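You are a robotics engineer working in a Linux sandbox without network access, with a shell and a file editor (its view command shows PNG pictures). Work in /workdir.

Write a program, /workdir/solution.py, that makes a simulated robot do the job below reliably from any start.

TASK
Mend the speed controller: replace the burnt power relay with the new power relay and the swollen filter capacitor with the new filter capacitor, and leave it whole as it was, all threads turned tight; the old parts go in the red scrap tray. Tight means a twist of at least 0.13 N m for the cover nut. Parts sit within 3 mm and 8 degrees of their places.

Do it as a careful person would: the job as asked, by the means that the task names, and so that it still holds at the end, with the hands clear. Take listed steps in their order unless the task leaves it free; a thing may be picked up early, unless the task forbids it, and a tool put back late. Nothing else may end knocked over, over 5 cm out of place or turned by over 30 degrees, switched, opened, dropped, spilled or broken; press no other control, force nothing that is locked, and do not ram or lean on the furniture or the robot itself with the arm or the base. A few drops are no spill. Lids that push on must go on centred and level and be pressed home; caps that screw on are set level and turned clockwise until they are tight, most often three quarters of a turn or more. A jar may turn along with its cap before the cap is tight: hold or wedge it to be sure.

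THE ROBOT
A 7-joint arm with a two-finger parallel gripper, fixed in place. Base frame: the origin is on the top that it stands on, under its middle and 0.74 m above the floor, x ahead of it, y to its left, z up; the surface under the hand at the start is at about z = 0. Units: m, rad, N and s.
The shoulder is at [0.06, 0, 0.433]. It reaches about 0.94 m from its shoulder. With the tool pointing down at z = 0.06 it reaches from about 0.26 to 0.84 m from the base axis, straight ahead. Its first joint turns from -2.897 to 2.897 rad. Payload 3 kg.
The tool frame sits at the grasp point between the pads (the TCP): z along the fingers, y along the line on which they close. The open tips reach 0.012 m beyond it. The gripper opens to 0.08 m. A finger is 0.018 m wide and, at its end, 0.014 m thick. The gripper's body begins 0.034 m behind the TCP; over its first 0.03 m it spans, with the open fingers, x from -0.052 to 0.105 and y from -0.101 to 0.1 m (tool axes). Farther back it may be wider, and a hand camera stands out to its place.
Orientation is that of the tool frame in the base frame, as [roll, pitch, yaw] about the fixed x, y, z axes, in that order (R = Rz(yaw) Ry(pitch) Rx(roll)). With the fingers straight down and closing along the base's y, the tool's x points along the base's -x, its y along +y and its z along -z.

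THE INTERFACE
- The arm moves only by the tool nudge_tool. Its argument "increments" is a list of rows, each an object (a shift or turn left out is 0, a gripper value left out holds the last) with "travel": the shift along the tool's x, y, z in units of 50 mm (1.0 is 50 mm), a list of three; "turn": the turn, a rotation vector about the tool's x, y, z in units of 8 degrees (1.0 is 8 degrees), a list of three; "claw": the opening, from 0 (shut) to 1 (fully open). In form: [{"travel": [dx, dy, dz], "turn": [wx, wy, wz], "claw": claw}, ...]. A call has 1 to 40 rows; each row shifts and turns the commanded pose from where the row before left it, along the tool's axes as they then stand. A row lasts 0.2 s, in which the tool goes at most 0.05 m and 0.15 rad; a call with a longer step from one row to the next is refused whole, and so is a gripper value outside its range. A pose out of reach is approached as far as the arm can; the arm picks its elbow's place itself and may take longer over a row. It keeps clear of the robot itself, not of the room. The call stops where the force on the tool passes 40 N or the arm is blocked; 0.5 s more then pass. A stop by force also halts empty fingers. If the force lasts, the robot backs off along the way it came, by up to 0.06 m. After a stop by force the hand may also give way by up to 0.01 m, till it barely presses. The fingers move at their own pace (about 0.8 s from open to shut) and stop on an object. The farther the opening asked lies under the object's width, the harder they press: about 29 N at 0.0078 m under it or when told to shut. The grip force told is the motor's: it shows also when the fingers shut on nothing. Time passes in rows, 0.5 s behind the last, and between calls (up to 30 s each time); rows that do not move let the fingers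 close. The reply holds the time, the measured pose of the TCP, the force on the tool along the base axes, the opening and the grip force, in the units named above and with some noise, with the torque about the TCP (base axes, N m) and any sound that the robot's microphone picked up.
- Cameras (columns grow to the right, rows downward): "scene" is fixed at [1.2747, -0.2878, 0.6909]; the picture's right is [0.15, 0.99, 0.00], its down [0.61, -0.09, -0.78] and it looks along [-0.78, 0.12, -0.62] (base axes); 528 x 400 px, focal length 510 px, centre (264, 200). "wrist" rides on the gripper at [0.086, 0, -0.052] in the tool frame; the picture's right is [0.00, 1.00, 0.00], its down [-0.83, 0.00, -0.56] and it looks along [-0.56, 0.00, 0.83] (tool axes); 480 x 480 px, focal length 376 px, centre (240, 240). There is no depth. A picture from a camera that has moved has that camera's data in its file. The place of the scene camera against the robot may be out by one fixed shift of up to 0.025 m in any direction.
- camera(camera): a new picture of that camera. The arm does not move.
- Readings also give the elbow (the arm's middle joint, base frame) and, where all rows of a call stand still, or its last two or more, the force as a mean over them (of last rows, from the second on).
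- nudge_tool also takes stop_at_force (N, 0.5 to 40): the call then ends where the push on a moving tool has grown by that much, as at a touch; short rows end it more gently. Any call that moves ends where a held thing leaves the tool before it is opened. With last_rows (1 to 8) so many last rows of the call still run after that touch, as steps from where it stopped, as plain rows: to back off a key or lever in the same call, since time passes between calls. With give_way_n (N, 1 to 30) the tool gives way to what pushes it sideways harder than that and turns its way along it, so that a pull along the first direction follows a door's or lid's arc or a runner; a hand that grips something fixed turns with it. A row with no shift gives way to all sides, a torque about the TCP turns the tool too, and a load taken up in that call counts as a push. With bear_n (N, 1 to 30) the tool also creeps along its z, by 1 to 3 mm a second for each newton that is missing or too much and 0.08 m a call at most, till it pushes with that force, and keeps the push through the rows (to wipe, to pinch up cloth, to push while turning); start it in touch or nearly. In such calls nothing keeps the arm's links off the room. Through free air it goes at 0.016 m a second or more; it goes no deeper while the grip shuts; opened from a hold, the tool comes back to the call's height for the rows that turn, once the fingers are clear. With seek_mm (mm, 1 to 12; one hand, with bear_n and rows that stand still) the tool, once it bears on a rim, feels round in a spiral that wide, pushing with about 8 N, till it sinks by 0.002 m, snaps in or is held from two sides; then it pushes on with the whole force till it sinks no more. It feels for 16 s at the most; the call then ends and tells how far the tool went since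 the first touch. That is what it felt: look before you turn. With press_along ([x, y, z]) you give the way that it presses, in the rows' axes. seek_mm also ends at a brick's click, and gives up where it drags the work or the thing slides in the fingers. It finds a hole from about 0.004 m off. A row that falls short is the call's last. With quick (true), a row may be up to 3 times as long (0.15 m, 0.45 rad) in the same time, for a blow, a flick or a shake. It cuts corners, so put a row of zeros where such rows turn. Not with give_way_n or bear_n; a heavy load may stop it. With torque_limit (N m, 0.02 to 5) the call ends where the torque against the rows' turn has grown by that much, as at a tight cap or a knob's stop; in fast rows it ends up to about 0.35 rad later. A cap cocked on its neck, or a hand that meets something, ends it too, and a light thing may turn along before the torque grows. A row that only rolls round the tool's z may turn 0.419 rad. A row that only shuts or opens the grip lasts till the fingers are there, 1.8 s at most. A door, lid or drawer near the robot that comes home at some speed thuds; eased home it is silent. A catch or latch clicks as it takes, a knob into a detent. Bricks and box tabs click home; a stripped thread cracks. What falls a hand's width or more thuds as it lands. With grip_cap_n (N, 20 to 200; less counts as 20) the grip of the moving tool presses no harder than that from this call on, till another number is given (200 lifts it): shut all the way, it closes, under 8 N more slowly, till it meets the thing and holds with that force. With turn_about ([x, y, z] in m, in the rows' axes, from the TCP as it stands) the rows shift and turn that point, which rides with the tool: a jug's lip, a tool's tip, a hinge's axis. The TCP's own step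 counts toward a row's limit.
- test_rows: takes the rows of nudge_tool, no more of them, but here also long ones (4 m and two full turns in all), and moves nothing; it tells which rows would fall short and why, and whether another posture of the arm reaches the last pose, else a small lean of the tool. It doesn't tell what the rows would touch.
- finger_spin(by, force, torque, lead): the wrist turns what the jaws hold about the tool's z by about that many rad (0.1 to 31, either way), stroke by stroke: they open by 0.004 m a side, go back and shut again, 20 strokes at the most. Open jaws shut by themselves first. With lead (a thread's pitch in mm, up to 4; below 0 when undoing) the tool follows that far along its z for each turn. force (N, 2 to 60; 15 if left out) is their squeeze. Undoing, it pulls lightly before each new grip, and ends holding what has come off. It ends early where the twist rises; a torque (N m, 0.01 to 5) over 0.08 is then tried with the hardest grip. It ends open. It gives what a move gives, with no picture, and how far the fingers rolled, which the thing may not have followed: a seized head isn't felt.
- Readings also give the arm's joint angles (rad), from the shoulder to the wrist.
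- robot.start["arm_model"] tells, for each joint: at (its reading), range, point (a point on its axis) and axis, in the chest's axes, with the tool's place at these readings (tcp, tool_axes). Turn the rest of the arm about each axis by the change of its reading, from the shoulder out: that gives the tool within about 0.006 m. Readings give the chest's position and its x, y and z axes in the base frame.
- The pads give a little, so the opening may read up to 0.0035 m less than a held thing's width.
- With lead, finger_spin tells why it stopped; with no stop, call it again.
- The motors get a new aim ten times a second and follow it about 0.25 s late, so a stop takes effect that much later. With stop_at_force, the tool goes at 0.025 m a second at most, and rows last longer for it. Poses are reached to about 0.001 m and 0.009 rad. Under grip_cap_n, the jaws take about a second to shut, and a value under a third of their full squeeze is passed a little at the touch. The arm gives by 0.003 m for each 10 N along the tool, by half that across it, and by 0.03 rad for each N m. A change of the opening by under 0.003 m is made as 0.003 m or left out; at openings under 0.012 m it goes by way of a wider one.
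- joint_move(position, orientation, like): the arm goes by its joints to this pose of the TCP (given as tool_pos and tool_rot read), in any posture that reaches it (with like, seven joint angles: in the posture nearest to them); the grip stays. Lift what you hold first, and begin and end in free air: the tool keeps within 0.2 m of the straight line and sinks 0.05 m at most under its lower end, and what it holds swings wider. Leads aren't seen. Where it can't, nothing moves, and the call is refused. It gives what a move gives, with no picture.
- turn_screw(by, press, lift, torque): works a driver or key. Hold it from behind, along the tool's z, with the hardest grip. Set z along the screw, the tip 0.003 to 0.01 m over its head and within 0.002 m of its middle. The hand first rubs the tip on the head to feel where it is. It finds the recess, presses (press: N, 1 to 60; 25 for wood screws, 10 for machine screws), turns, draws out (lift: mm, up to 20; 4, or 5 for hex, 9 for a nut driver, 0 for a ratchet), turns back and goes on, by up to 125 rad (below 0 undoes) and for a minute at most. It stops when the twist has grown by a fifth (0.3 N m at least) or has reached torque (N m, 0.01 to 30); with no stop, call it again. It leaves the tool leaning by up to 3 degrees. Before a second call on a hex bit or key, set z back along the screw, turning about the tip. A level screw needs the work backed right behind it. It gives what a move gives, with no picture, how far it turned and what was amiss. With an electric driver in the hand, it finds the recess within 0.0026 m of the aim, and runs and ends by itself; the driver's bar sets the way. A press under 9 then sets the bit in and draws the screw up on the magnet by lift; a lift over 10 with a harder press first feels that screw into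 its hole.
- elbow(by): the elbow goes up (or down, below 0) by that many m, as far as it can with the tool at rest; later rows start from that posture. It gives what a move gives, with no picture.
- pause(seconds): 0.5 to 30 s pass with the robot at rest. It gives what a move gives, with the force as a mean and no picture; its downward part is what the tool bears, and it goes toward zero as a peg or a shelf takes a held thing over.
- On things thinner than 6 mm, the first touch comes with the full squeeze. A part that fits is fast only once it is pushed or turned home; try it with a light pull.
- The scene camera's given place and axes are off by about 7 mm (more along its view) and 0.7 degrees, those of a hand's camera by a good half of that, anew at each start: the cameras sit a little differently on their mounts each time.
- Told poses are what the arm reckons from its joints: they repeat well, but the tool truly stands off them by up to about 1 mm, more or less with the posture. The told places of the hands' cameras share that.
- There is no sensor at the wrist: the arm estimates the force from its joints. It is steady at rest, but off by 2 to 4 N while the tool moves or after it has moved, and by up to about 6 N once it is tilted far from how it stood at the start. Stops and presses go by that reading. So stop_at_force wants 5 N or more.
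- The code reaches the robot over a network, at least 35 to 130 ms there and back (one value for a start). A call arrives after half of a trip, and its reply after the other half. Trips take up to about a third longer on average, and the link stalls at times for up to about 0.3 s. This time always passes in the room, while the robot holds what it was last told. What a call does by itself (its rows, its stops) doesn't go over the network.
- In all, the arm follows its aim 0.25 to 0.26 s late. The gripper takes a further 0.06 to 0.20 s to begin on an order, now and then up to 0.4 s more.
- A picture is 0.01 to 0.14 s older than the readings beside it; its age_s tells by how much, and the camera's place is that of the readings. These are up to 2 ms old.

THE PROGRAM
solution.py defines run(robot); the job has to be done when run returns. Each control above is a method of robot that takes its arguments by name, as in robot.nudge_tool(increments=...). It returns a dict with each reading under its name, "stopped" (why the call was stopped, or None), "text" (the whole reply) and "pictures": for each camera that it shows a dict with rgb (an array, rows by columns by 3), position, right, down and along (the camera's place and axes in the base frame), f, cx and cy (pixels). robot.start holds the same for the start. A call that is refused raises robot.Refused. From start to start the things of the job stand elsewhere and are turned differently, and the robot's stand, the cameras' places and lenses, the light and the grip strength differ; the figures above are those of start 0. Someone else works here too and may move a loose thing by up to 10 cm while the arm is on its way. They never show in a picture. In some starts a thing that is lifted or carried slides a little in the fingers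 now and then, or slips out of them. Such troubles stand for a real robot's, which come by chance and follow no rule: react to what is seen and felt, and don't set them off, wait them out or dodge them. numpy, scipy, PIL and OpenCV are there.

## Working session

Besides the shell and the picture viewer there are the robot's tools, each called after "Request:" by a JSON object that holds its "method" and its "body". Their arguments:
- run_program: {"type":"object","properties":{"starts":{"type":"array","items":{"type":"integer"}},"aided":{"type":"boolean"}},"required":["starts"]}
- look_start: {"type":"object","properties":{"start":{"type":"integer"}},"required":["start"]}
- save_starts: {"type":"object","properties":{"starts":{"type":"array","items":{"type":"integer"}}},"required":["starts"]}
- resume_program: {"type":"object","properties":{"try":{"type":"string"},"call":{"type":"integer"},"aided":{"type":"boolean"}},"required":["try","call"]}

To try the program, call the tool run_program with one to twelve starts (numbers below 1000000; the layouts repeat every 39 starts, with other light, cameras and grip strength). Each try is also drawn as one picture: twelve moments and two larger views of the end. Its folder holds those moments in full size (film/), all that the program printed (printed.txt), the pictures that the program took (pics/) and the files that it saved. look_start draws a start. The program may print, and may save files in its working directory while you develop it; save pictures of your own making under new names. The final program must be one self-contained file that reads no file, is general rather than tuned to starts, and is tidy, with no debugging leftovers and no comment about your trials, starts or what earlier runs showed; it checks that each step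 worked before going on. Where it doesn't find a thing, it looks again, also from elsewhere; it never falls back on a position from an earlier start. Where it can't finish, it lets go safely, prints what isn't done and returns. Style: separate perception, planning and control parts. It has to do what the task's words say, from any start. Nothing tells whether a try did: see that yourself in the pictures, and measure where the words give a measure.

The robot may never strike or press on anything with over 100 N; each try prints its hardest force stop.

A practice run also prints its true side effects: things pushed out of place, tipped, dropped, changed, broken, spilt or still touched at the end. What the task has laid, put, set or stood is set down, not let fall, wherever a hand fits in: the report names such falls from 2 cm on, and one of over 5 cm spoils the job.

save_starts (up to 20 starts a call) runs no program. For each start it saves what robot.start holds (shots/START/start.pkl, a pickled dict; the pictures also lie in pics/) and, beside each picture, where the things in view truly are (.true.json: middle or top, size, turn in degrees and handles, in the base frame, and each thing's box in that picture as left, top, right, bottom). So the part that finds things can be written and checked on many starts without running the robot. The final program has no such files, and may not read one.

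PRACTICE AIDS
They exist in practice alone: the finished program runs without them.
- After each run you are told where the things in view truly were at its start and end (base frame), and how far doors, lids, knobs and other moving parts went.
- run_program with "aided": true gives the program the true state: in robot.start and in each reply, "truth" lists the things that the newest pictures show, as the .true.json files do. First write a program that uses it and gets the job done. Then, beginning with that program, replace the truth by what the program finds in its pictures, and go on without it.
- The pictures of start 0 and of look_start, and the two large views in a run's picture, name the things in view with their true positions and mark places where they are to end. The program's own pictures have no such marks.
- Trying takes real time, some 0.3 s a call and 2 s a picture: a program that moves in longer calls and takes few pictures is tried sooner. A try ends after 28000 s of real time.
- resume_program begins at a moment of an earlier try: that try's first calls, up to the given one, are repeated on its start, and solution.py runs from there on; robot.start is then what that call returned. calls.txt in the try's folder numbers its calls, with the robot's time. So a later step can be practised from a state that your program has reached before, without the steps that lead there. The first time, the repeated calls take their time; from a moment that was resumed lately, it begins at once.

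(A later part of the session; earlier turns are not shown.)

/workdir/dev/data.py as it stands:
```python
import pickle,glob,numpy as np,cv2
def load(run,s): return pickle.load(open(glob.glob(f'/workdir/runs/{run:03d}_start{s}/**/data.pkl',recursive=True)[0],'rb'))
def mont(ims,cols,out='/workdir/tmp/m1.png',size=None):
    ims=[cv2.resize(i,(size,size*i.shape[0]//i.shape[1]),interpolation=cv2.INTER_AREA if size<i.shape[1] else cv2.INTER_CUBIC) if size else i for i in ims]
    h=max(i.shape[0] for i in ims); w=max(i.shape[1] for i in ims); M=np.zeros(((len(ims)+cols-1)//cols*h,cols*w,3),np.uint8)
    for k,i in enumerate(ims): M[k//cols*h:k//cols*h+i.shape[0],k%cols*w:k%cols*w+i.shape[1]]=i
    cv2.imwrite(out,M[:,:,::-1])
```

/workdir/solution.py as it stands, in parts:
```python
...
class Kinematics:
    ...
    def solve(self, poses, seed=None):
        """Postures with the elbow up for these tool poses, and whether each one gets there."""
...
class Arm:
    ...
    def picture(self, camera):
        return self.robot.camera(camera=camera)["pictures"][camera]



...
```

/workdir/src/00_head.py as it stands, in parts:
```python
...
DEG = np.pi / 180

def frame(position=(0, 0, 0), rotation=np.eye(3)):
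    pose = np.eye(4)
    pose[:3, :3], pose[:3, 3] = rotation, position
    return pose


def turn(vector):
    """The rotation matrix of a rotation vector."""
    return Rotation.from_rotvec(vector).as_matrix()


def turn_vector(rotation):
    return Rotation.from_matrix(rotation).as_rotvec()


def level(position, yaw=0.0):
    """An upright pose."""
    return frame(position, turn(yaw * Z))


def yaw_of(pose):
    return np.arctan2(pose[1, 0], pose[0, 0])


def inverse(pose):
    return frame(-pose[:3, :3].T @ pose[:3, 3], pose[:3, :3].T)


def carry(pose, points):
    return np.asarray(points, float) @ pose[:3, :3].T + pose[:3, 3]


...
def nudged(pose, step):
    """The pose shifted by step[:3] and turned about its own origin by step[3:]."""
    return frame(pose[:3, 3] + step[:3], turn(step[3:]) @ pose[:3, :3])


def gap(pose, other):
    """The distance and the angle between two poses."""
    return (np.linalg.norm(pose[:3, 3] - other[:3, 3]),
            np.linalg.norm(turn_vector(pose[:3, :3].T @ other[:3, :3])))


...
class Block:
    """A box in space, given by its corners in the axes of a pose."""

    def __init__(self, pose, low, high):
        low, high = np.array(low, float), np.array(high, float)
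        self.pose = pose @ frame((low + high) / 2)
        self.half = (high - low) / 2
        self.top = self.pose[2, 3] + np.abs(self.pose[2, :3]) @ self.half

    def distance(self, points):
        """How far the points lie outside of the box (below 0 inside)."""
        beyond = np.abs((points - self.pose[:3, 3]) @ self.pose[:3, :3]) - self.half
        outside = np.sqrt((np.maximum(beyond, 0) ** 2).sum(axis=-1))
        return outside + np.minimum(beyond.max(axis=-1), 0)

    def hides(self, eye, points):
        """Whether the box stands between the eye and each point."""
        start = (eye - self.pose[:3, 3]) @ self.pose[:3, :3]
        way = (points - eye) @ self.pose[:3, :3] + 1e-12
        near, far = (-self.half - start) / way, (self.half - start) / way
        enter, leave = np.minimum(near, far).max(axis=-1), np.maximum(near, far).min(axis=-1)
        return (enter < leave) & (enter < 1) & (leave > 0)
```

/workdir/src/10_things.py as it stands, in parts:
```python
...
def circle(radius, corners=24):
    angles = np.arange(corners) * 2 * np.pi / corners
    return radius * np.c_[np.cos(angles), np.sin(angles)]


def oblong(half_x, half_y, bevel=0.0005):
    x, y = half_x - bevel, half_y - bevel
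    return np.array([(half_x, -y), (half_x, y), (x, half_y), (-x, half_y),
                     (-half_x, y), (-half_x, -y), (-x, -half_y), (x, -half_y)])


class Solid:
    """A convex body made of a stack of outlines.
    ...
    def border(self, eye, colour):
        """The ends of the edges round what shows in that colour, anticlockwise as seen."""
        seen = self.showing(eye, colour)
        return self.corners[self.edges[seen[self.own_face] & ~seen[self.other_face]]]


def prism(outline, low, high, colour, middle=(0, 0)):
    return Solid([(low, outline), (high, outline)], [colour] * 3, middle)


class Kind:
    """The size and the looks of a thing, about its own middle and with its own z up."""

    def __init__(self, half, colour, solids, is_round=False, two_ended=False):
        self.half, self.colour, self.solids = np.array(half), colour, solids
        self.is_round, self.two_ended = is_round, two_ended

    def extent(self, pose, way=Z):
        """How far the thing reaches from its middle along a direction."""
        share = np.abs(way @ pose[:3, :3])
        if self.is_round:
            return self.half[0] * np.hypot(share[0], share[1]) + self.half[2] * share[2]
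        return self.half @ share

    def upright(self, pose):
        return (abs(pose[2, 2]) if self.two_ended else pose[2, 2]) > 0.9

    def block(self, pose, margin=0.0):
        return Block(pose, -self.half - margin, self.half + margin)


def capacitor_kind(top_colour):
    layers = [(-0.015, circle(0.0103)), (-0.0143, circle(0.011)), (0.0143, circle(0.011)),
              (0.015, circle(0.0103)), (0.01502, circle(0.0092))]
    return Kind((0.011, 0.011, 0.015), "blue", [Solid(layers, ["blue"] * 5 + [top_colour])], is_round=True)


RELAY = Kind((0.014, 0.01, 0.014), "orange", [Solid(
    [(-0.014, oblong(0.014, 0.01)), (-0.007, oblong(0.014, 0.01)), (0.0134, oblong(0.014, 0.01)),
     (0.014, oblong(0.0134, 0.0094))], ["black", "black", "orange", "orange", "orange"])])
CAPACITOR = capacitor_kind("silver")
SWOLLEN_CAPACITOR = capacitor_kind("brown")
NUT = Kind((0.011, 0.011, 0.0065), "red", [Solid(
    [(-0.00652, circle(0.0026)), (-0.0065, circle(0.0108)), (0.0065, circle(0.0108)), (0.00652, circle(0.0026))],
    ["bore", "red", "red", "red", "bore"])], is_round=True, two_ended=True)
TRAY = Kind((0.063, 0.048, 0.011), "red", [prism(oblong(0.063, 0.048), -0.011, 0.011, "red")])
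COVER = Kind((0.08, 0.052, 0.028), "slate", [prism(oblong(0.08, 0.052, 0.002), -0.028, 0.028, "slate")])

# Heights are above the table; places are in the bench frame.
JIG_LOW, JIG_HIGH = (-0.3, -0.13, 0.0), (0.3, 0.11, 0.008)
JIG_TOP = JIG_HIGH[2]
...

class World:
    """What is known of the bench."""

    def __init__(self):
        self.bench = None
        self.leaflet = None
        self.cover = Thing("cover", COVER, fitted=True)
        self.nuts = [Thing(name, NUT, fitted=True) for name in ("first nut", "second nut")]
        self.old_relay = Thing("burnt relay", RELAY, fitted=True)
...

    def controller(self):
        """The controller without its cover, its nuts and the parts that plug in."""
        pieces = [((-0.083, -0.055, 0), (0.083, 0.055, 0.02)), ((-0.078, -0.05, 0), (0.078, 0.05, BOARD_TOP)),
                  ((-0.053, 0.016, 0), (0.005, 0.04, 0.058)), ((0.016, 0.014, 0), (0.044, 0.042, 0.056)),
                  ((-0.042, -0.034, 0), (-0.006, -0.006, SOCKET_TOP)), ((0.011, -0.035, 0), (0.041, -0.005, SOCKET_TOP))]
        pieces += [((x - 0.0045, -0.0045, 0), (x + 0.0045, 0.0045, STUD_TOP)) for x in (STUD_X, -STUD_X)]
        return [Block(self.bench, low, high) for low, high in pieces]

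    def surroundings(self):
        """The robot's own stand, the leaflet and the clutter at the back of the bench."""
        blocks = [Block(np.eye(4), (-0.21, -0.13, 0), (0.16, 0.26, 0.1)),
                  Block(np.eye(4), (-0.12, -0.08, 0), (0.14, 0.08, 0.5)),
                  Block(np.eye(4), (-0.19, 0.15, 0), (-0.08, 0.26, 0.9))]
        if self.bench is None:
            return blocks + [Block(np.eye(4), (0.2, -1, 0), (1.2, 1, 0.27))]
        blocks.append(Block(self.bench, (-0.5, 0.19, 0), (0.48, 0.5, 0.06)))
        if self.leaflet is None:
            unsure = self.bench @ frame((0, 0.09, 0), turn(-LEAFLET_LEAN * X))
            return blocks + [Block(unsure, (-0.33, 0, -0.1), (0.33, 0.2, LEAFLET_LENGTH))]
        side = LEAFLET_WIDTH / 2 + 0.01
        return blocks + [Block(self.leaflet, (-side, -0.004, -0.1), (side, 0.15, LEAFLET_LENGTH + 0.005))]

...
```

View /workdir/tmp/m1.png

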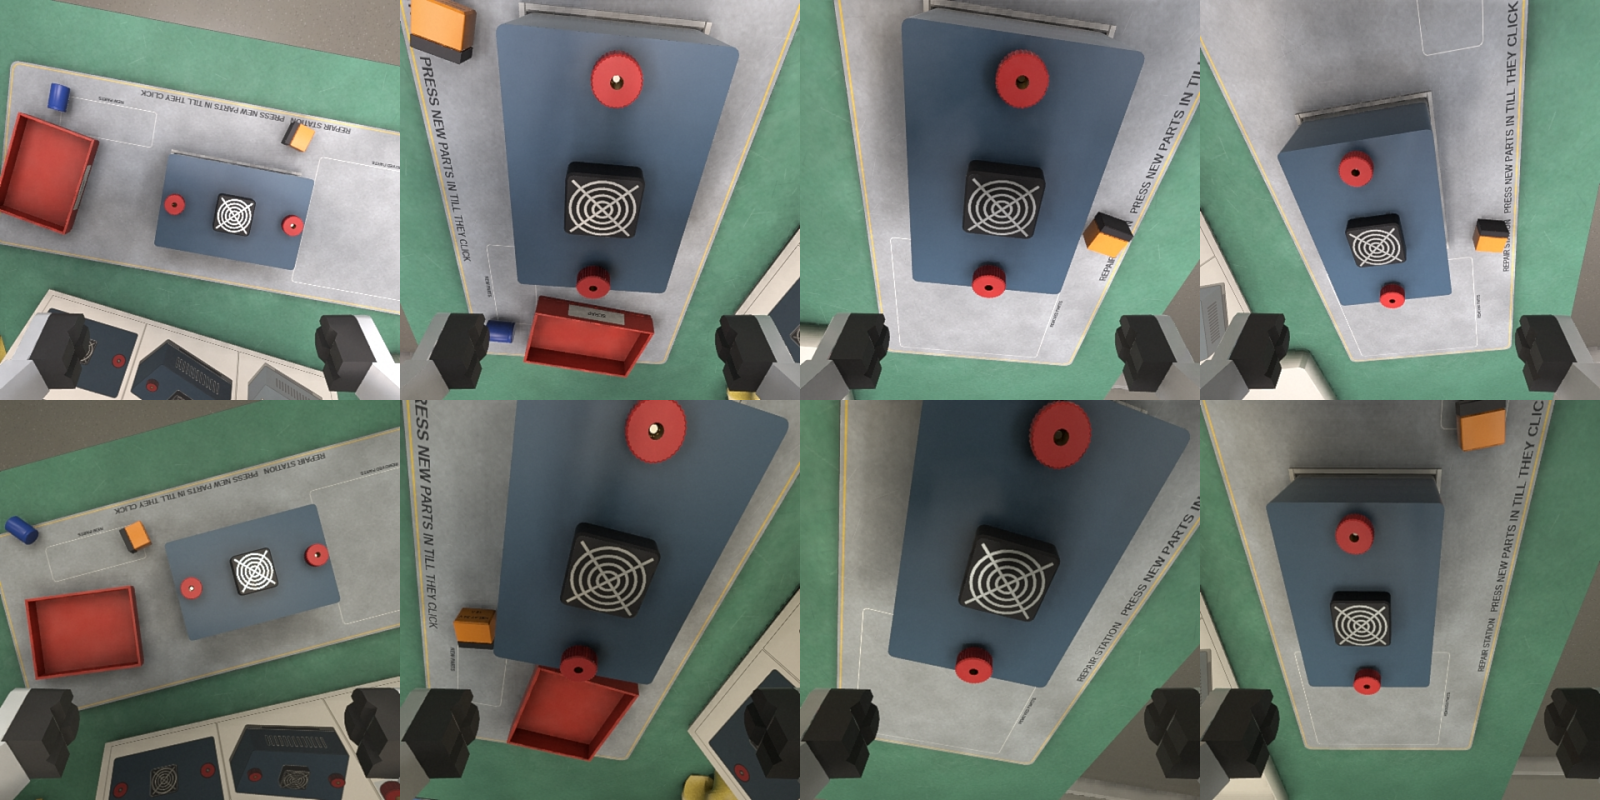

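```bash
cd /workdir/src && python3 - <<'E'
import re
s=open('00_head.py').read()
s=s.replace('''    def __init__(self, pose, low, high):
        low, high = np.array(low, float), np.array(high, float)
        self.pose = pose @ frame((low + high) / 2)
        self.half = (high - low) / 2
''','''    def __init__(self, pose, low, high, colour=None):
        low, high = np.array(low, float), np.array(high, float)
        self.pose = pose @ frame((low + high) / 2)
        self.half = (high - low) / 2
        self.colour = colour
''')
s=s.replace('''    def hides(self, eye, points):''','''    def edge_points(self):
        corners = np.array(list(itertools.product((-1, 1), repeat=3))) * self.half
        ends = [(a, b) for a, b in itertools.combinations(corners, 2) if (a != b).sum() == 1]
        return carry(self.pose, np.vstack([np.linspace(a, b, 8) for a, b in ends]))

    def may_hide(self, eye, point):
        """False if one face of the box has both the eye and the point on its outer side."""
        eye, point = carry(inverse(self.pose), [eye, point])
        return not ((np.minimum(eye, point) > self.half) | (np.maximum(eye, point) < -self.half)).any()

    def hides(self, eye, points):''')
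open('00_head.py','w').write(s)

s=open('10_things.py').read()
a=s.index('class Kind:'); b=s.index('class World:')
s=s[:a]+'''class Kind:
    """The size and the looks of a thing, about its own middle and with its own z up.

    Its marks are the coloured patches whose borders are measured, each a solid and a colour;
    the first is its body.
    """

    def __init__(self, half, marks, is_round=False, two_ended=False):
        self.half, self.marks = np.array(half), marks
        self.colour = marks[0][1]
        self.is_round, self.two_ended = is_round, two_ended

    def extent(self, pose, way=Z):
        """How far the thing reaches from its middle along a direction."""
        share = np.abs(way @ pose[:3, :3])
        if self.is_round:
            return self.half[0] * np.hypot(share[0], share[1]) + self.half[2] * share[2]
        return self.half @ share

    def upright(self, pose):
        return (abs(pose[2, 2]) if self.two_ended else pose[2, 2]) > 0.9

    def rests(self):
        """The ways in which it may lie on a level top, at every twelfth of a turn that matters."""
        on_end = [np.eye(3)] + ([] if self.two_ended else [turn(np.pi * X)])
        on_side = [turn(np.pi / 2 * X)] + ([] if self.is_round else [turn(np.pi / 2 * Y)])
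        ways = itertools.chain(itertools.product(on_end, range(1 if self.is_round else 6)),
                               itertools.product(on_side, range(6 if self.two_ended else 12)))
        return [turn(30 * DEG * step * Z) @ way for way, step in ways]


def capacitor_kind(top_colour):
    layers = [(-0.015, circle(0.0103)), (-0.0143, circle(0.011)), (0.0143, circle(0.011)),
              (0.015, circle(0.0103)), (0.01502, circle(0.0092))]
    return Kind((0.011, 0.011, 0.015), [(Solid(layers, ["blue"] * 5 + [top_colour]), "blue")], is_round=True)


def nut_solid(x=0.0, z=0.0):
    layers = [(-0.00652, 0.0026), (-0.0065, 0.0108), (0.0065, 0.0108), (0.00652, 0.0026)]
    return Solid([(z + height, circle(radius)) for height, radius in layers],
                 ["bore", "red", "red", "red", "bore"], (x, 0))


# Heights are above the table; places are in the bench frame.
JIG_LOW, JIG_HIGH = (-0.3, -0.13, 0.0), (0.3, 0.11, 0.008)
JIG_TOP = JIG_HIGH[2]
BOARD_TOP, SOCKET_TOP = 0.032, 0.038
COVER_SEAT, COVER_HALF_HEIGHT = 0.048, 0.028
FAN_HALF, FAN_HEIGHT = 0.02, 0.015
STUD_X, STUD_TOP = 0.064, 0.083
NUT_SEAT, NUT_ON_TIP = 0.0825, 0.088
THREAD_PITCH = 0.0008
TRAY_WALL = 0.004
RELAY_PLACE, CAPACITOR_PLACE = (-0.024, -0.02), (0.026, -0.02)
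LEAFLET_WIDTH, LEAFLET_LENGTH, LEAFLET_LEAN = 0.42, 0.297, 26.6 * DEG

RELAY = Kind((0.014, 0.01, 0.014), [(Solid(
    [(-0.014, oblong(0.014, 0.01)), (-0.007, oblong(0.014, 0.01)), (0.0134, oblong(0.014, 0.01)),
     (0.014, oblong(0.0134, 0.0094))], ["black", "black", "orange", "orange", "orange"]), "orange")])
CAPACITOR = capacitor_kind("silver")
SWOLLEN_CAPACITOR = capacitor_kind("brown")
NUT = Kind((0.011, 0.011, 0.0065), [(nut_solid(), "red")], is_round=True, two_ended=True)
TRAY = Kind((0.063, 0.048, 0.011), [(prism(oblong(0.063, 0.048), -0.011, 0.011, "red"), "red")])
SHELL_MARKS = [
    (prism(oblong(0.08, 0.052, 0.002), -COVER_HALF_HEIGHT, COVER_HALF_HEIGHT, "slate"), "slate"),
    (prism(oblong(FAN_HALF, FAN_HALF, 0.002), COVER_HALF_HEIGHT, COVER_HALF_HEIGHT + FAN_HEIGHT, "not slate"),
     "not slate")]
COVER = Kind((0.08, 0.052, COVER_HALF_HEIGHT), SHELL_MARKS + [
    (prism(circle(0.0035), COVER_HALF_HEIGHT - 0.0001, COVER_HALF_HEIGHT, "not slate", (x, 0)), "not slate")
    for x in (STUD_X, -STUD_X)])
CLOSED_COVER = Kind(COVER.half, SHELL_MARKS + [(nut_solid(x, NUT_SEAT - COVER_SEAT), "red") for x in (STUD_X, -STUD_X)])


class Thing:
    """One thing on the bench: where it was last seen, or how it lies in the hand."""

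    def __init__(self, name, kind, fitted=False):
        self.name, self.kind, self.fitted = name, kind, fitted
        self.pose = None
        self.in_hand = None

    def blocks(self):
        pose, half, colour = self.pose, self.kind.half, self.kind.colour
        x, y, z = half
        if self.kind is COVER:
            return [Block(pose, -half, half, colour),
                    Block(pose, (-FAN_HALF, -FAN_HALF, z), (FAN_HALF, FAN_HALF, z + FAN_HEIGHT))]
        if self.kind is TRAY:
            walls = [Block(side, low, half, colour) for side in (pose, pose @ level((0, 0, 0), np.pi))
                     for low in ((x - TRAY_WALL, -y, -z), (-x, y - TRAY_WALL, -z))]
            return walls + [Block(pose, -half, (x, y, TRAY_WALL - z), colour)]
        return [Block(pose, -half, half, colour)]


'''+s[b:]
s=s.replace('''                  ((-0.053, 0.016, 0), (0.005, 0.04, 0.058)), ((0.016, 0.014, 0), (0.044, 0.042, 0.056)),''','''                  ((-0.053, 0.016, 0), (0.005, 0.04, 0.058)), ((0.016, 0.014, 0), (0.044, 0.042, 0.056), "orange"),''')
s=s.replace("return [Block(self.bench, low, high) for low, high in pieces]","return [Block(self.bench, *piece) for piece in pieces]")
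s=s.replace("(0.33, 0.2, LEAFLET_LENGTH))]","(0.33, 0.2, LEAFLET_LENGTH), \"any\")]")
s=s.replace("side = LEAFLET_WIDTH / 2 + 0.01","side = LEAFLET_WIDTH / 2 + 0.04")
s=s.replace("(side, 0.15, LEAFLET_LENGTH + 0.005))]","(side, 0.15, LEAFLET_LENGTH + 0.005), \"any\")]")
s=s.replace('''    def controller(self):''','''    def floor_under(self, point):
        """The height of the jig or the table at a place."""
        x, y, _ = carry(inverse(self.bench), point)
        return JIG_TOP if JIG_LOW[0] < x < JIG_HIGH[0] and JIG_LOW[1] < y < JIG_HIGH[1] else 0.0

    def controller(self):''')
open('10_things.py','w').write(s)
E
cat > 20_see.py <<'E'
# ------------------------------------------------------------------------------------------------
# Perception
# ------------------------------------------------------------------------------------------------

def ramp(value, start, end):
    return np.clip((value - start) / (end - start), 0, 1)


def sample(image, pixels):
    """The image between its pixels, at a table of places."""
    pixels = pixels.astype(np.float32)
    return cv2.remap(image, pixels[..., 0], pixels[..., 1], cv2.INTER_LINEAR, borderValue=0)


def colour_cast(pictures):
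    """The tint of a camera and the light, judged by the things that are nearly grey."""
    pixels = np.vstack([picture["rgb"][::4, ::4].reshape(-1, 3) for picture in pictures]).astype(float)
    pixels = pixels[(pixels.max(axis=1) < 250) & (pixels.mean(axis=1) > np.percentile(pixels.mean(axis=1), 60))]
    cast = np.ones(3)
    for limit in (0.2, 0.12, 0.08):
        grey = pixels[1 - (pixels / cast).min(axis=1) / (pixels / cast).max(axis=1) < limit]
        if len(grey) > 50:
            cast = np.median(grey / grey.mean(axis=1, keepdims=True), axis=0)
    return cast


class View:
    """One picture and the place of its camera."""

    def __init__(self, picture, cast, correction=np.eye(4)):
        self.told = frame(picture["position"], turn(turn_vector(
            np.c_[picture["right"], picture["down"], picture["along"]])))
        self.pose = self.told @ correction
        self.focal = picture["f"]
        self.centre = np.array([picture["cx"], picture["cy"]]) - 0.5
        self.rgb = (picture["rgb"] / cast).astype(np.float32)
        self.blind = np.zeros(self.rgb.shape[:2], np.uint8)
        self.tints = {}

    @property
    def eye(self):
        return self.pose[:3, 3]

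    def project(self, points):
        local = (np.asarray(points) - self.eye) @ self.pose[:3, :3]
        return np.clip(self.centre + self.focal * local[..., :2] / np.maximum(local[..., 2:], 1e-4), -5e3, 5e3)

    def scale(self, point):
        """Pixels to a metre at a point."""
        return self.focal / max(0.03, (point - self.eye) @ self.pose[:3, 2])

    def shade(self, mask, points):
        """Fill in what a convex body with these points covers."""
        points = points[(points - self.eye) @ self.pose[:3, 2] > 0.01]
        if len(points) > 2:
            cv2.fillConvexPoly(mask, cv2.convexHull(np.int32(self.project(points).round())), 1)

    def tint(self, colour):
        """How much each pixel has of a colour, from 0 to 1."""
        if colour not in self.tints:
            self.tints[colour] = np.float32(self._tint(colour))
        return self.tints[colour]

    def _tint(self, colour):
        if colour.startswith("not "):
            return 1 - self.tint(colour[4:])
        smooth = cv2.GaussianBlur(self.rgb, (0, 0), 0.7)
        red, green, blue = smooth.transpose(2, 0, 1)
        top = smooth.max(axis=2) + 6
        strength = (top - 6 - smooth.min(axis=2)) / top
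        warmth = (green - blue) / np.maximum(red - blue, 1)
        if colour == "red":
            return ramp((red - np.maximum(green, blue)) / top, 0.16, 0.32) * ramp(warmth, 0.3, 0.2)
        if colour == "orange":
            return ramp((red - blue) / top, 0.27, 0.42) * ramp(warmth, 0.2, 0.3) * ramp(warmth, 0.78, 0.68)
        if colour == "blue":
            return ramp((blue - np.maximum(green, red)) / top, 0.2, 0.31)
        if colour == "slate":
            return (ramp((blue - red) / top, 0.07, 0.15) * ramp((blue - green) / top, -0.02, 0.02)
                    * ramp(blue - red, 4, 9))
        if colour == "green":
            return ramp((green - np.maximum(red, blue)) / top, 0.04, 0.12)
        around = cv2.dilate(cv2.blur(top, (7, 7)), np.ones((41, 41), np.uint8))
        return ramp(top / around, 0.5, 0.36) * ramp(strength, 0.4, 0.28)

    def clear(self, blocks, colour=None, point=None):
        """Where the picture can tell about a thing of that colour at that point: 1, else 0.

        Left out are the fingers, things of the same colour and things that stand in front.
        """
        mask = self.blind.copy()
        for block in blocks:
            alike = block.colour is not None and block.colour in (colour, "any")
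            if alike or (point is not None and block.may_hide(self.eye, point) and block.distance(point) > 0):
                self.shade(mask, block.edge_points())
        mask[[0, -1]] = mask[:, [0, -1]] = 1
        return 1 - np.float32(cv2.dilate(mask, np.ones((5, 5), np.uint8)))


def trace(view, clear, solid, colour, pose, reach):
    """Find the border of a coloured patch in a picture, within reach (in pixels) of the model.

    Gives points of the model, the outward direction of the border there, where it was found,
    and the number of places that were tried.
    """
    ends = solid.border(carry(inverse(pose), view.eye), colour)
    along = np.diff(view.project(carry(pose, ends)), axis=1)[:, 0]
    lengths = np.linalg.norm(along, axis=1) + 1e-9
    total = lengths.sum()
    if total < 6:
        return np.zeros((0, 3)), np.zeros((0, 2)), np.zeros((0, 2)), 0
    places = np.arange(1, total, max(2.0, total / 160))
    edge = np.searchsorted(np.cumsum(lengths), places)
    share = ((np.cumsum(lengths)[edge] - places) / lengths[edge])[:, None]
    points = ends[edge, 0] * share + ends[edge, 1] * (1 - share)
    outward = along[edge, ::-1] * [-1, 1] / lengths[edge, None]
    expected = view.project(carry(pose, points))

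    offsets = np.arange(-np.ceil(reach) - 2, np.ceil(reach) + 2.1, 0.5)
    line = expected[:, None] + offsets[:, None] * outward[:, None]
    sums = np.cumsum(sample(view.tint(colour), line), axis=1)
    drop = (sums[:, 4:-4] - sums[:, :-8] - sums[:, 8:] + sums[:, 4:-4]) / 4
    best = np.argmax(drop - 0.35 * np.abs(offsets[4:-4] + 0.25) / reach, axis=1)
    found = expected + (offsets[4:-4][best, None] + 0.25) * outward
    tried = sample(clear, expected[None])[0] > 0.99
    good = tried & (drop[np.arange(len(best)), best] > 0.35) & (sample(clear, found[None])[0] > 0.99)

    across = sample(view.rgb, found[:, None] + np.arange(-2, 2.1, 0.5)[:, None] * outward[:, None])
    contrast = across[:, 0] - across[:, -1]
    inner = ((across - across[:, -1:]) * contrast[:, None]).sum(axis=2) / ((contrast ** 2).sum(axis=1)[:, None] + 1)
    found += np.clip(0.5 * np.clip(inner, 0, 1).sum(axis=1) - 2.25, -1, 1)[:, None] * outward
    return points[good], outward[good], found[good], tried.sum()


# How far a fit may shift (m) and turn (rad) a thing along and about x, y and z.
ON_THE_LEVEL = np.array([0.02, 0.02, 1e-5, 1e-4, 1e-4, 0.4])
ANY_WAY = np.array([0.02, 0.02, 0.003, 0.1, 0.1, 0.4])
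IN_THE_JAWS = np.array([0.003, 0.0004, 0.002, 0.01, 0.05, 0.01])


class Study:
    """Measures one kind of thing near a point in some views."""

    def __init__(self, views, kind, point, blocks=()):
        self.kind = kind
        self.sights = [(view, view.clear(blocks, kind.colour, point)) for view in views]

    def traces(self, pose, reach):
        """For each view and mark, the view and what `trace` gives; the reach is in metres."""
        return [(view, *trace(view, clear, solid, colour, pose, np.clip(reach * view.scale(pose[:3, 3]), 2, 40)))
                for view, clear in self.sights for solid, colour in self.kind.marks]

    def fit(self, start, freedom, reaches=(0.006, 0.003, 0.0015, 0.0008)):
        """The pose near the start at which the model's borders lie on those in the pictures."""
        change = np.zeros(6)
        for reach in reaches:
            traces = [each for each in self.traces(nudged(start, change), reach) if len(each[1])]
            for _ in range(3):
                pose = nudged(start, change)
                normal, right = np.diag(freedom ** -2.0), -change / freedom ** 2
                for view, points, outward, found, _ in traces:
                    placed = carry(pose, points)
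                    local = (placed - view.eye) @ view.pose[:3, :3]
                    miss = ((found - view.project(placed)) * outward).sum(axis=1)
                    slope = np.c_[outward, -(outward * local[:, :2]).sum(axis=1) / local[:, 2]]
                    slope = view.focal * slope / local[:, 2:] @ view.pose[:3, :3].T
                    slope = np.c_[slope, np.cross(placed - pose[:3, 3], slope)]
                    usual = max(0.7, 0.4 * reach * view.scale(pose[:3, 3]))
                    weighted = slope.T * 0.25 / (1 + (miss / usual) ** 2)
                    normal, right = normal + weighted @ slope, right + weighted @ miss
                change = change + np.linalg.solve(normal, right)
        return nudged(start, change)

    def likeness(self, pose):
        """How well the thing, drawn at that pose, matches the pictures: 1 at best.

        Also gives the largest share of it that shows in one of them.
        """
        common, either, showing = 0.0, 1e-9, 0.0
        for view, clear in self.sights:
            margin = 0.004 * view.scale(pose[:3, 3])
            outline = view.project(carry(pose, np.vstack([solid.corners for solid, _ in self.kind.marks])))
            low = np.maximum(outline.min(axis=0) - margin, 0).astype(int)
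            high = np.minimum(outline.max(axis=0) + margin, clear.shape[::-1]).astype(int)
            if (high - low < 4).any():
                continue
            window = slice(low[1], high[1]), slice(low[0], high[0])
            drawn = self._draw(view, pose, low, high)
            weight = clear[window] * (cv2.distanceTransform(np.uint8(sum(drawn.values()) == 0), cv2.DIST_L2, 3) < margin)
            body, tint = drawn.get(self.kind.colour, 0), view.tint(self.kind.colour)[window]
            common += (np.minimum(body, tint) * weight).sum()
            either += (np.maximum(body, tint) * weight).sum()
            if "black" in drawn:
                common += 0.5 * (drawn["black"] * (2 * view.tint("black")[window] - 1) * weight).sum()
            area = cv2.contourArea(cv2.convexHull(np.float32(outline)))
            showing = max(showing, (sum(drawn.values()) * clear[window]).sum() / (area + 1))
        return common / either, showing

    def _draw(self, view, pose, low, high):
        """For each colour, the pixels of a window where the thing shows in it."""
        canvas, names = np.zeros((high - low)[::-1], np.uint8), [self.kind.colour]
        eye = carry(inverse(pose), view.eye)
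        for solid, _ in self.kind.marks:
            pixels = np.int32((view.project(carry(pose, solid.corners)) - low) * 16)
            for face in np.nonzero(solid.showing(eye))[0]:
                if solid.colours[face] not in names:
                    names.append(solid.colours[face])
                cv2.fillConvexPoly(canvas, pixels[solid.faces[face]], names.index(solid.colours[face]) + 1, shift=4)
        return {name: np.float32(canvas == index + 1) for index, name in enumerate(names)}


class Chart:
    """A level grid on which pictures are laid out as if seen from straight above."""

    def __init__(self, pose, x_range, y_range, step):
        self.pose, self.step = pose, step
        self.x, self.y = np.meshgrid(np.arange(*x_range, step), np.arange(*y_range, step))
        self.points = carry(pose, np.dstack([self.x, self.y, np.zeros_like(self.x)]))

    def lay_out(self, views, colour, height, blocks=()):
        """The colour's share at that height in each view, and where each view tells it."""
        pixels = [view.project(self.points + height * Z) for view in views]
        told = np.array([sample(view.clear(blocks, colour), each) for view, each in zip(views, pixels)])
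        return np.array([sample(view.tint(colour), each) for view, each in zip(views, pixels)]) * told, told

    def read(self, layer, points):
        """The values of a layer at a table of points in the base frame."""
        local = carry(inverse(self.pose), points)[..., :2]
        return sample(layer, (local - (self.x[0, 0], self.y[0, 0])) / self.step)

    def search(self, views, pattern, height, radius, yaws=(0.0,), blocks=(), count=3):
        """The level poses where a pattern matches best, with their scores, best first.

        The pattern gives, for arrays of x and y, a list of (colour, weight, region).
        """
        span = np.arange(-int(radius / self.step), int(radius / self.step) + 1) * self.step
        x, y = np.meshgrid(span, span)
        layers, scores = {}, []
        for yaw in yaws:
            score = 0
            for colour, weight, region in pattern(x * np.cos(yaw) + y * np.sin(yaw), y * np.cos(yaw) - x * np.sin(yaw)):
                if colour not in layers:
                    shares, told = self.lay_out(views, colour, height, blocks)
                    layers[colour] = shares.sum(axis=0) / np.maximum(told.sum(axis=0), 1)
                score = score + weight * cv2.filter2D(layers[colour], -1, np.float32(region / region.sum()))
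            scores.append(score)
        best, which = np.max(scores, axis=0), np.argmax(scores, axis=0)
        peaks = []
        for _ in range(count):
            cell = np.unravel_index(np.argmax(best), best.shape)
            peaks.append((best[cell], level(self.points[cell] + height * Z, yaw_of(self.pose) + yaws[which[cell]])))
            best[np.hypot(self.x - self.x[cell], self.y - self.y[cell]) < 0.8 * radius] = -9
        return peaks


def within(x, y, half_x, half_y):
    return (np.abs(x) < half_x) & (np.abs(y) < half_y)


def cover_pattern(x, y):
    top, fan = within(x, y, 0.078, 0.05), within(x, y, 0.016, 0.016)
    return [("slate", 1.0, top & ~within(x, y, 0.026, 0.026)), ("slate", -0.5, fan),
            ("slate", -0.7, within(x, y, 0.1, 0.072) & ~within(x, y, 0.085, 0.057))]


def closed_pattern(x, y):
    nuts = [np.hypot(x - at, y) < 0.01 for at in (STUD_X, -STUD_X)]
    top = within(x, y, 0.078, 0.05) & ~within(x, y, 0.026, 0.026) & (np.hypot(np.abs(x) - STUD_X, y) > 0.02)
    return [("slate", 0.5, top), ("red", -1.0, top), ("slate", -0.2, within(x, y, 0.016, 0.016)),
            ("red", 0.3, nuts[0]), ("red", 0.3, nuts[1])]


def tray_pattern(x, y):
    inside = within(x, y, 0.063, 0.048)
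    return [("red", 1.0, inside), ("red", -1.0, within(x, y, 0.08, 0.065) & ~inside)]


def spot_pattern(colour):
    def pattern(x, y):
        radius = np.hypot(x, y)
        return [(colour, 1.0, radius < 0.012), (colour, -1.0, (radius > 0.021) & (radius < 0.028))]
    return pattern


HALF_TURN = np.arange(0, 180, 6) * DEG


def find_controller(views):
    """Likely poses of the bench frame, best first; its x points towards the robot's side."""
    chart = Chart(np.eye(4), (-0.3, 1.1), (-1.0, 1.0), 0.005)
    benches = []
    for score, pose in chart.search(views, closed_pattern, 0.082, 0.1, HALF_TURN):
        if score > 0.55:
            away = pose[:2, 0] @ pose[:2, 3] > 0
            benches.append(level((*pose[:2, 3], 0), yaw_of(pose) + away * np.pi))
    return benches


def calibrate(views, bench):
    """The error of the hand camera's mount and the bench frame, from views of the closed cover."""
    def unpack(values):
        return nudged(np.eye(4), values[:6]), nudged(cover, np.r_[values[6:9], 0, 0, values[9]])

    def misses(values):
        correction, pose = unpack(values)
        for view in views:
            view.pose = view.told @ correction
        return np.concatenate([((found - view.project(carry(pose, points))) * outward).sum(axis=1)
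                               for view, points, outward, found, _ in traces] + [2 * values / spread])

    cover = bench @ frame((0, 0, COVER_SEAT))
    spread = np.array([0.005] * 3 + [0.01] * 3 + [0.05, 0.05, 0.0002, 0.5])
    traces, values = [], np.zeros(10)
    for view in views:
        study = Study([view], CLOSED_COVER, cover[:3, 3])
        pose = study.fit(cover, ON_THE_LEVEL + [0, 0, 0.003, 0.005, 0.005, 0], (0.014, 0.009, 0.005, 0.003, 0.0015))
        traces += study.traces(pose, 0.0015)
    for _ in range(3):
        values = least_squares(misses, values, loss="soft_l1", f_scale=0.5, x_scale=spread).x
        misses(values)
        traces = Study(views, CLOSED_COVER, cover[:3, 3]).traces(unpack(values)[1], 0.0012)
    matched = (np.abs(misses(values)[:-10]) < 1.5).sum() / max(1, sum(each[-1] for each in traces))
    correction, pose = unpack(values)
    return correction, level((*pose[:2, 3], 0), yaw_of(pose)), matched


E
cd ..; cat > dev/mk.sh <<'E'
#!/bin/bash
# mk.sh [tail]: build dev/sol.py (pure) and solution.py (pure + tail)
cd /workdir; cat src/[0-9]*.py > dev/sol.py; cat dev/sol.py $1 > solution.py; python3 -m pyflakes dev/sol.py 2>/dev/null | head
E
chmod +x dev/mk.sh; dev/mk.sh
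cat > tmp/a.py <<'E'
import sys,json,time; sys.path.insert(0,'dev')
from data import *; from sol import *
np.set_printoptions(precision=2,suppress=True,linewidth=200)
o=[]
for s in range(40):
    st=pickle.load(open(f'shots/{s}/start.pkl','rb')); T={t['name']:t for t in json.load(open(f'shots/{s}/pics/000_scene.true.json'))['things']}
    c=T['vented cover']; B=level((*c['centre'][:2],0),c['yaw']*DEG); p=st['pictures']['scene']
    v=View(p,colour_cast([p])); t=time.time()
    pk=Chart(np.eye(4), (-0.3, 1.1), (-1.0, 1.0), 0.005).search([v], closed_pattern, 0.082, 0.1, HALF_TURN)
    b=find_controller([v]); g=gap(b[0],B) if b else (9,9)
    o.append(f'{s}: {pk[0][0]:.2f}/{pk[1][0]:.2f} {g[0]*1000:.0f}mm {g[1]/DEG:.0f}d')
print('; '.join(o),time.time()-t)
E
python3 tmp/a.py
```

```text
0: 1.01/0.61 32mm 3d; 1: 0.98/0.54 6mm 3d; 2: 1.06/0.56 27mm 0d; 3: 1.03/0.55 8mm 3d; 4: 0.99/0.61 21mm 3d; 5: 1.08/0.50 0mm 0d; 6: 1.07/0.57 14mm 3d; 7: 1.03/0.50 10mm 3d; 8: 1.02/0.63 32mm 3d; 9: 1.04/0.49 14mm 3d; 10: 1.04/0.58 2mm 3d; 11: 1.03/0.53 8mm 3d; 12: 1.01/0.56 35mm 3d; 13: 1.06/0.51 21mm 0d; 14: 1.04/0.48 17mm 3d; 15: 1.09/0.63 7mm 0d; 16: 1.05/0.52 9mm 3d; 17: 1.03/0.66 32mm 3d; 18: 1.02/0.70 10mm 3d; 19: 1.00/0.53 28mm 3d; 20: 0.92/0.53 8mm 3d; 21: 0.99/0.55 22mm 3d; 22: 0.95/0.54 43mm 3d; 23: 0.99/0.54 21mm 3d; 24: 0.97/0.51 27mm 3d; 25: 0.97/0.62 14mm 3d; 26: 1.02/0.52 21mm 3d; 27: 1.08/0.50 10mm 0d; 28: 1.05/0.53 22mm 3d; 29: 1.01/0.49 7mm 3d; 30: 1.09/0.59 5mm 0d; 31: 1.07/0.61 11mm 0d; 32: 1.01/0.58 11mm 3d; 33: 1.06/0.59 18mm 3d; 34: 1.00/0.54 28mm 3d; 35: 1.04/0.55 19mm 3d; 36: 1.05/0.56 15mm 0d; 37: 1.02/0.54 7mm 3d; 38: 1.06/0.53 20mm 0d; 39: 1.08/0.62 10mm 3d 1.6349856853485107
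```

```bash
cd /workdir; sed -i 's/if score > 0.55:/if score > 0.75:/' src/20_see.py; dev/mk.sh; cat >> dev/data.py <<'E'
def overlay(view,kind,pose,im=None,col=(255,255,0),z=1):
    import sol
    if im is None: im=cv2.resize(np.uint8(np.clip(view.rgb,0,255)),None,fx=z,fy=z,interpolation=cv2.INTER_CUBIC)
    for solid,c in kind.marks:
        e=solid.border(sol.carry(sol.inverse(pose),view.eye),c)
        for a,b in (view.project(sol.carry(pose,e))+0.5)*z-0.5: cv2.line(im,np.int32(a*16),np.int32(b*16),col,1,cv2.LINE_AA,4)
    return im
def crop(view,kind,pose,half=0.025,size=200):
    c=view.project(pose[:3,3]); r=half*view.scale(pose[:3,3]); z=max(1,int(round(size/(2*r))))
    im=overlay(view,kind,pose,z=z); P=int(r*z)+2; im=cv2.copyMakeBorder(im,P,P,P,P,0); u,v=np.clip(np.int32(c*z),0,479*z)
    return cv2.resize(im[v:v+2*P,u:u+2*P],(size,size))
E
cat > tmp/a.py <<'E'
import sys,json,time; sys.path.insert(0,'dev')
from data import *; from sol import *; import sol
np.set_printoptions(precision=2,suppress=True,linewidth=200)
ims=[];cal={}
for s in range(12):
    d=load(19,s); T={t['name']:t for x in d for t in x['truth']}; c=T['vented cover']; B=level((*c['centre'][:2],0),c['yaw']*DEG)
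    cast=colour_cast([x['pic'] for x in d[1:4]]); V=[View(x['pic'],cast) for x in d[1:9]]
    b=find_controller(V[:3]); t=time.time()
    corr,bench,m=calibrate(V[1:2]+V[3:],b[0]); cal[s]=(corr,bench,cast)
    st=Study(V[3:],CLOSED_COVER,bench[:3,3]+0.048*Z); cov=bench@frame((0,0,COVER_SEAT))
    per=[(Study([v],CLOSED_COVER,cov[:3,3]).fit(cov,ON_THE_LEVEL+[0,0,0.003,0,0,0])-cov)[:3,3]*1000 for v in V[1:2]+V[3:]]
    print(s,len(b),'corr',corr[:3,3]*1000,turn_vector(corr[:3,:3])/DEG,'bench',(bench-B)[:2,3]*1000,round((yaw_of(inverse(B)@bench))/DEG,2),'m %.2f t %.1f'%(m,time.time()-t),'per-view rms',np.sqrt(np.mean(np.square(per),0)))
    if s in(5,8): ims+=[overlay(v,CLOSED_COVER,cov,z=2) for v in V[3:5]]
pickle.dump(cal,open('tmp/cal.pkl','wb'))
mont(ims,2,size=800)
E
python3 tmp/a.py
```

```text
0 1 corr [ 5.41 -0.89  5.42] [0.19 0.11 0.13] bench [0.94 1.2 ] -0.3 m 0.71 t 0.6 per-view rms [0.19 0.2  3.47]
1 1 corr [-2.32  2.06 -7.2 ] [ 0.05 -0.04 -0.01] bench [-0.02 -0.38] -0.16 m 0.74 t 0.5 per-view rms [0.04 0.11 2.84]
2 1 corr [ 3.22 -3.7  13.57] [ 0.05 -0.15  0.15] bench [-0.16  0.46] -0.26 m 0.67 t 0.6 per-view rms [0.53 0.34 2.13]
3 1 corr [ 0.71 -2.44  4.86] [-0.17  0.03  0.48] bench [ 1.46 -0.38] -0.14 m 0.71 t 0.5 per-view rms [0.26 0.2  0.88]
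4 1 corr [2.37 1.01 7.55] [-0.49 -0.05  0.01] bench [0.7  0.38] -0.06 m 0.65 t 0.6 per-view rms [0.81 0.12 0.6 ]
5 1 corr [ 0.68 -8.46 -6.71] [-0.13 -0.65 -0.05] bench [-0.09 -1.  ] -0.2 m 0.75 t 0.5 per-view rms [0.07 0.09 0.29]
6 1 corr [ 1.93 -2.55 -6.92] [-0.16 -0.16  0.67] bench [-0.77 -0.67] -0.33 m 0.69 t 0.6 per-view rms [0.27 0.35 1.65]
7 1 corr [-0.46  2.59 -2.47] [ 0.29 -0.14  0.18] bench [ 0.15 -0.  ] -0.13 m 0.72 t 0.5 per-view rms [0.29 0.14 1.18]Traceback (most recent call last):
  File "/workdir/tmp/a.py", line 9, in <module>
    corr,bench,m=calibrate(V[1:2]+V[3:],b[0]); cal[s]=(corr,bench,cast)
                                        ~^^^
IndexError: list index out of range
```

View /workdir/tmp/m1.png

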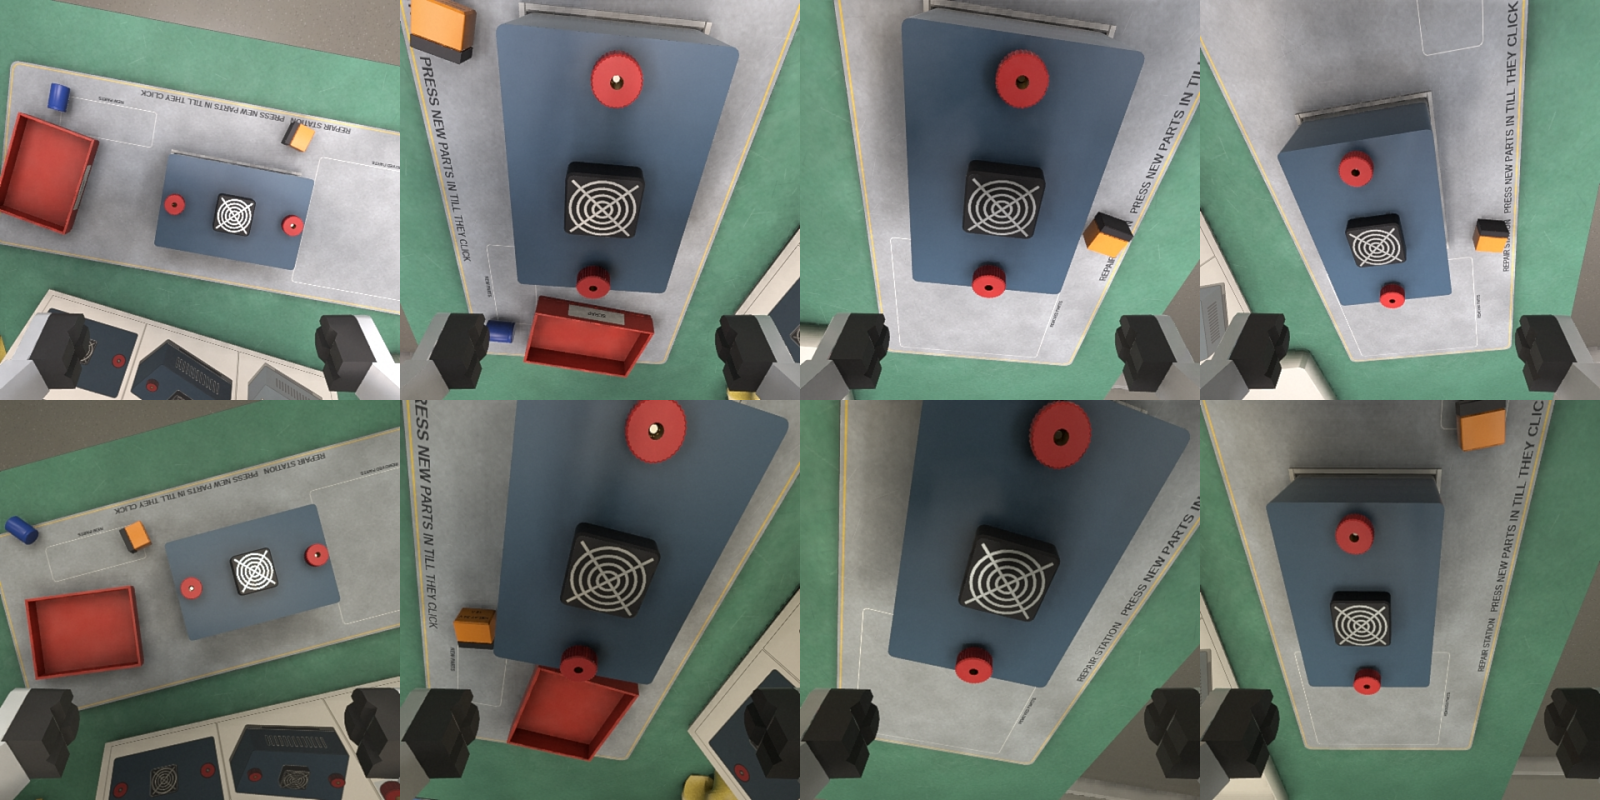

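```bash
cd /workdir; sed -i 's/b=find_controller(V\[:3\])/b=find_controller(V[1:2])/; s/if s in(5,8): ims+=\[overlay(v,CLOSED_COVER,cov,z=2) for v in V\[3:5\]\]/if s in(0,2): ims+=[overlay(V[4],CLOSED_COVER,cov,z=2),crop(V[1],CLOSED_COVER,cov,0.11,960)]/' tmp/a.py; python3 tmp/a.py | tail -4
```

```text
8 1 corr [-2.01  4.11 10.95] [-0.59 -0.62  0.19] bench [-0.78  0.96] -0.03 m 0.70 t 0.5 per-view rms [0.3  0.19 0.17]
9 1 corr [ 1.6  -0.19 -1.07] [0.39 0.41 0.62] bench [-1.1  -0.51] -0.21 m 0.73 t 0.5 per-view rms [0.28 0.14 1.42]
10 1 corr [ 2.5  -0.33  3.5 ] [-0.06 -0.33 -0.22] bench [0.29 1.03] -0.05 m 0.70 t 0.5 per-view rms [0.29 0.18 0.25]
11 1 corr [ 2.19 -5.23 -1.58] [-0.07 -0.39  0.3 ] bench [-0.27 -0.78] -0.48 m 0.70 t 0.5 per-view rms [0.2  0.12 1.21]
```

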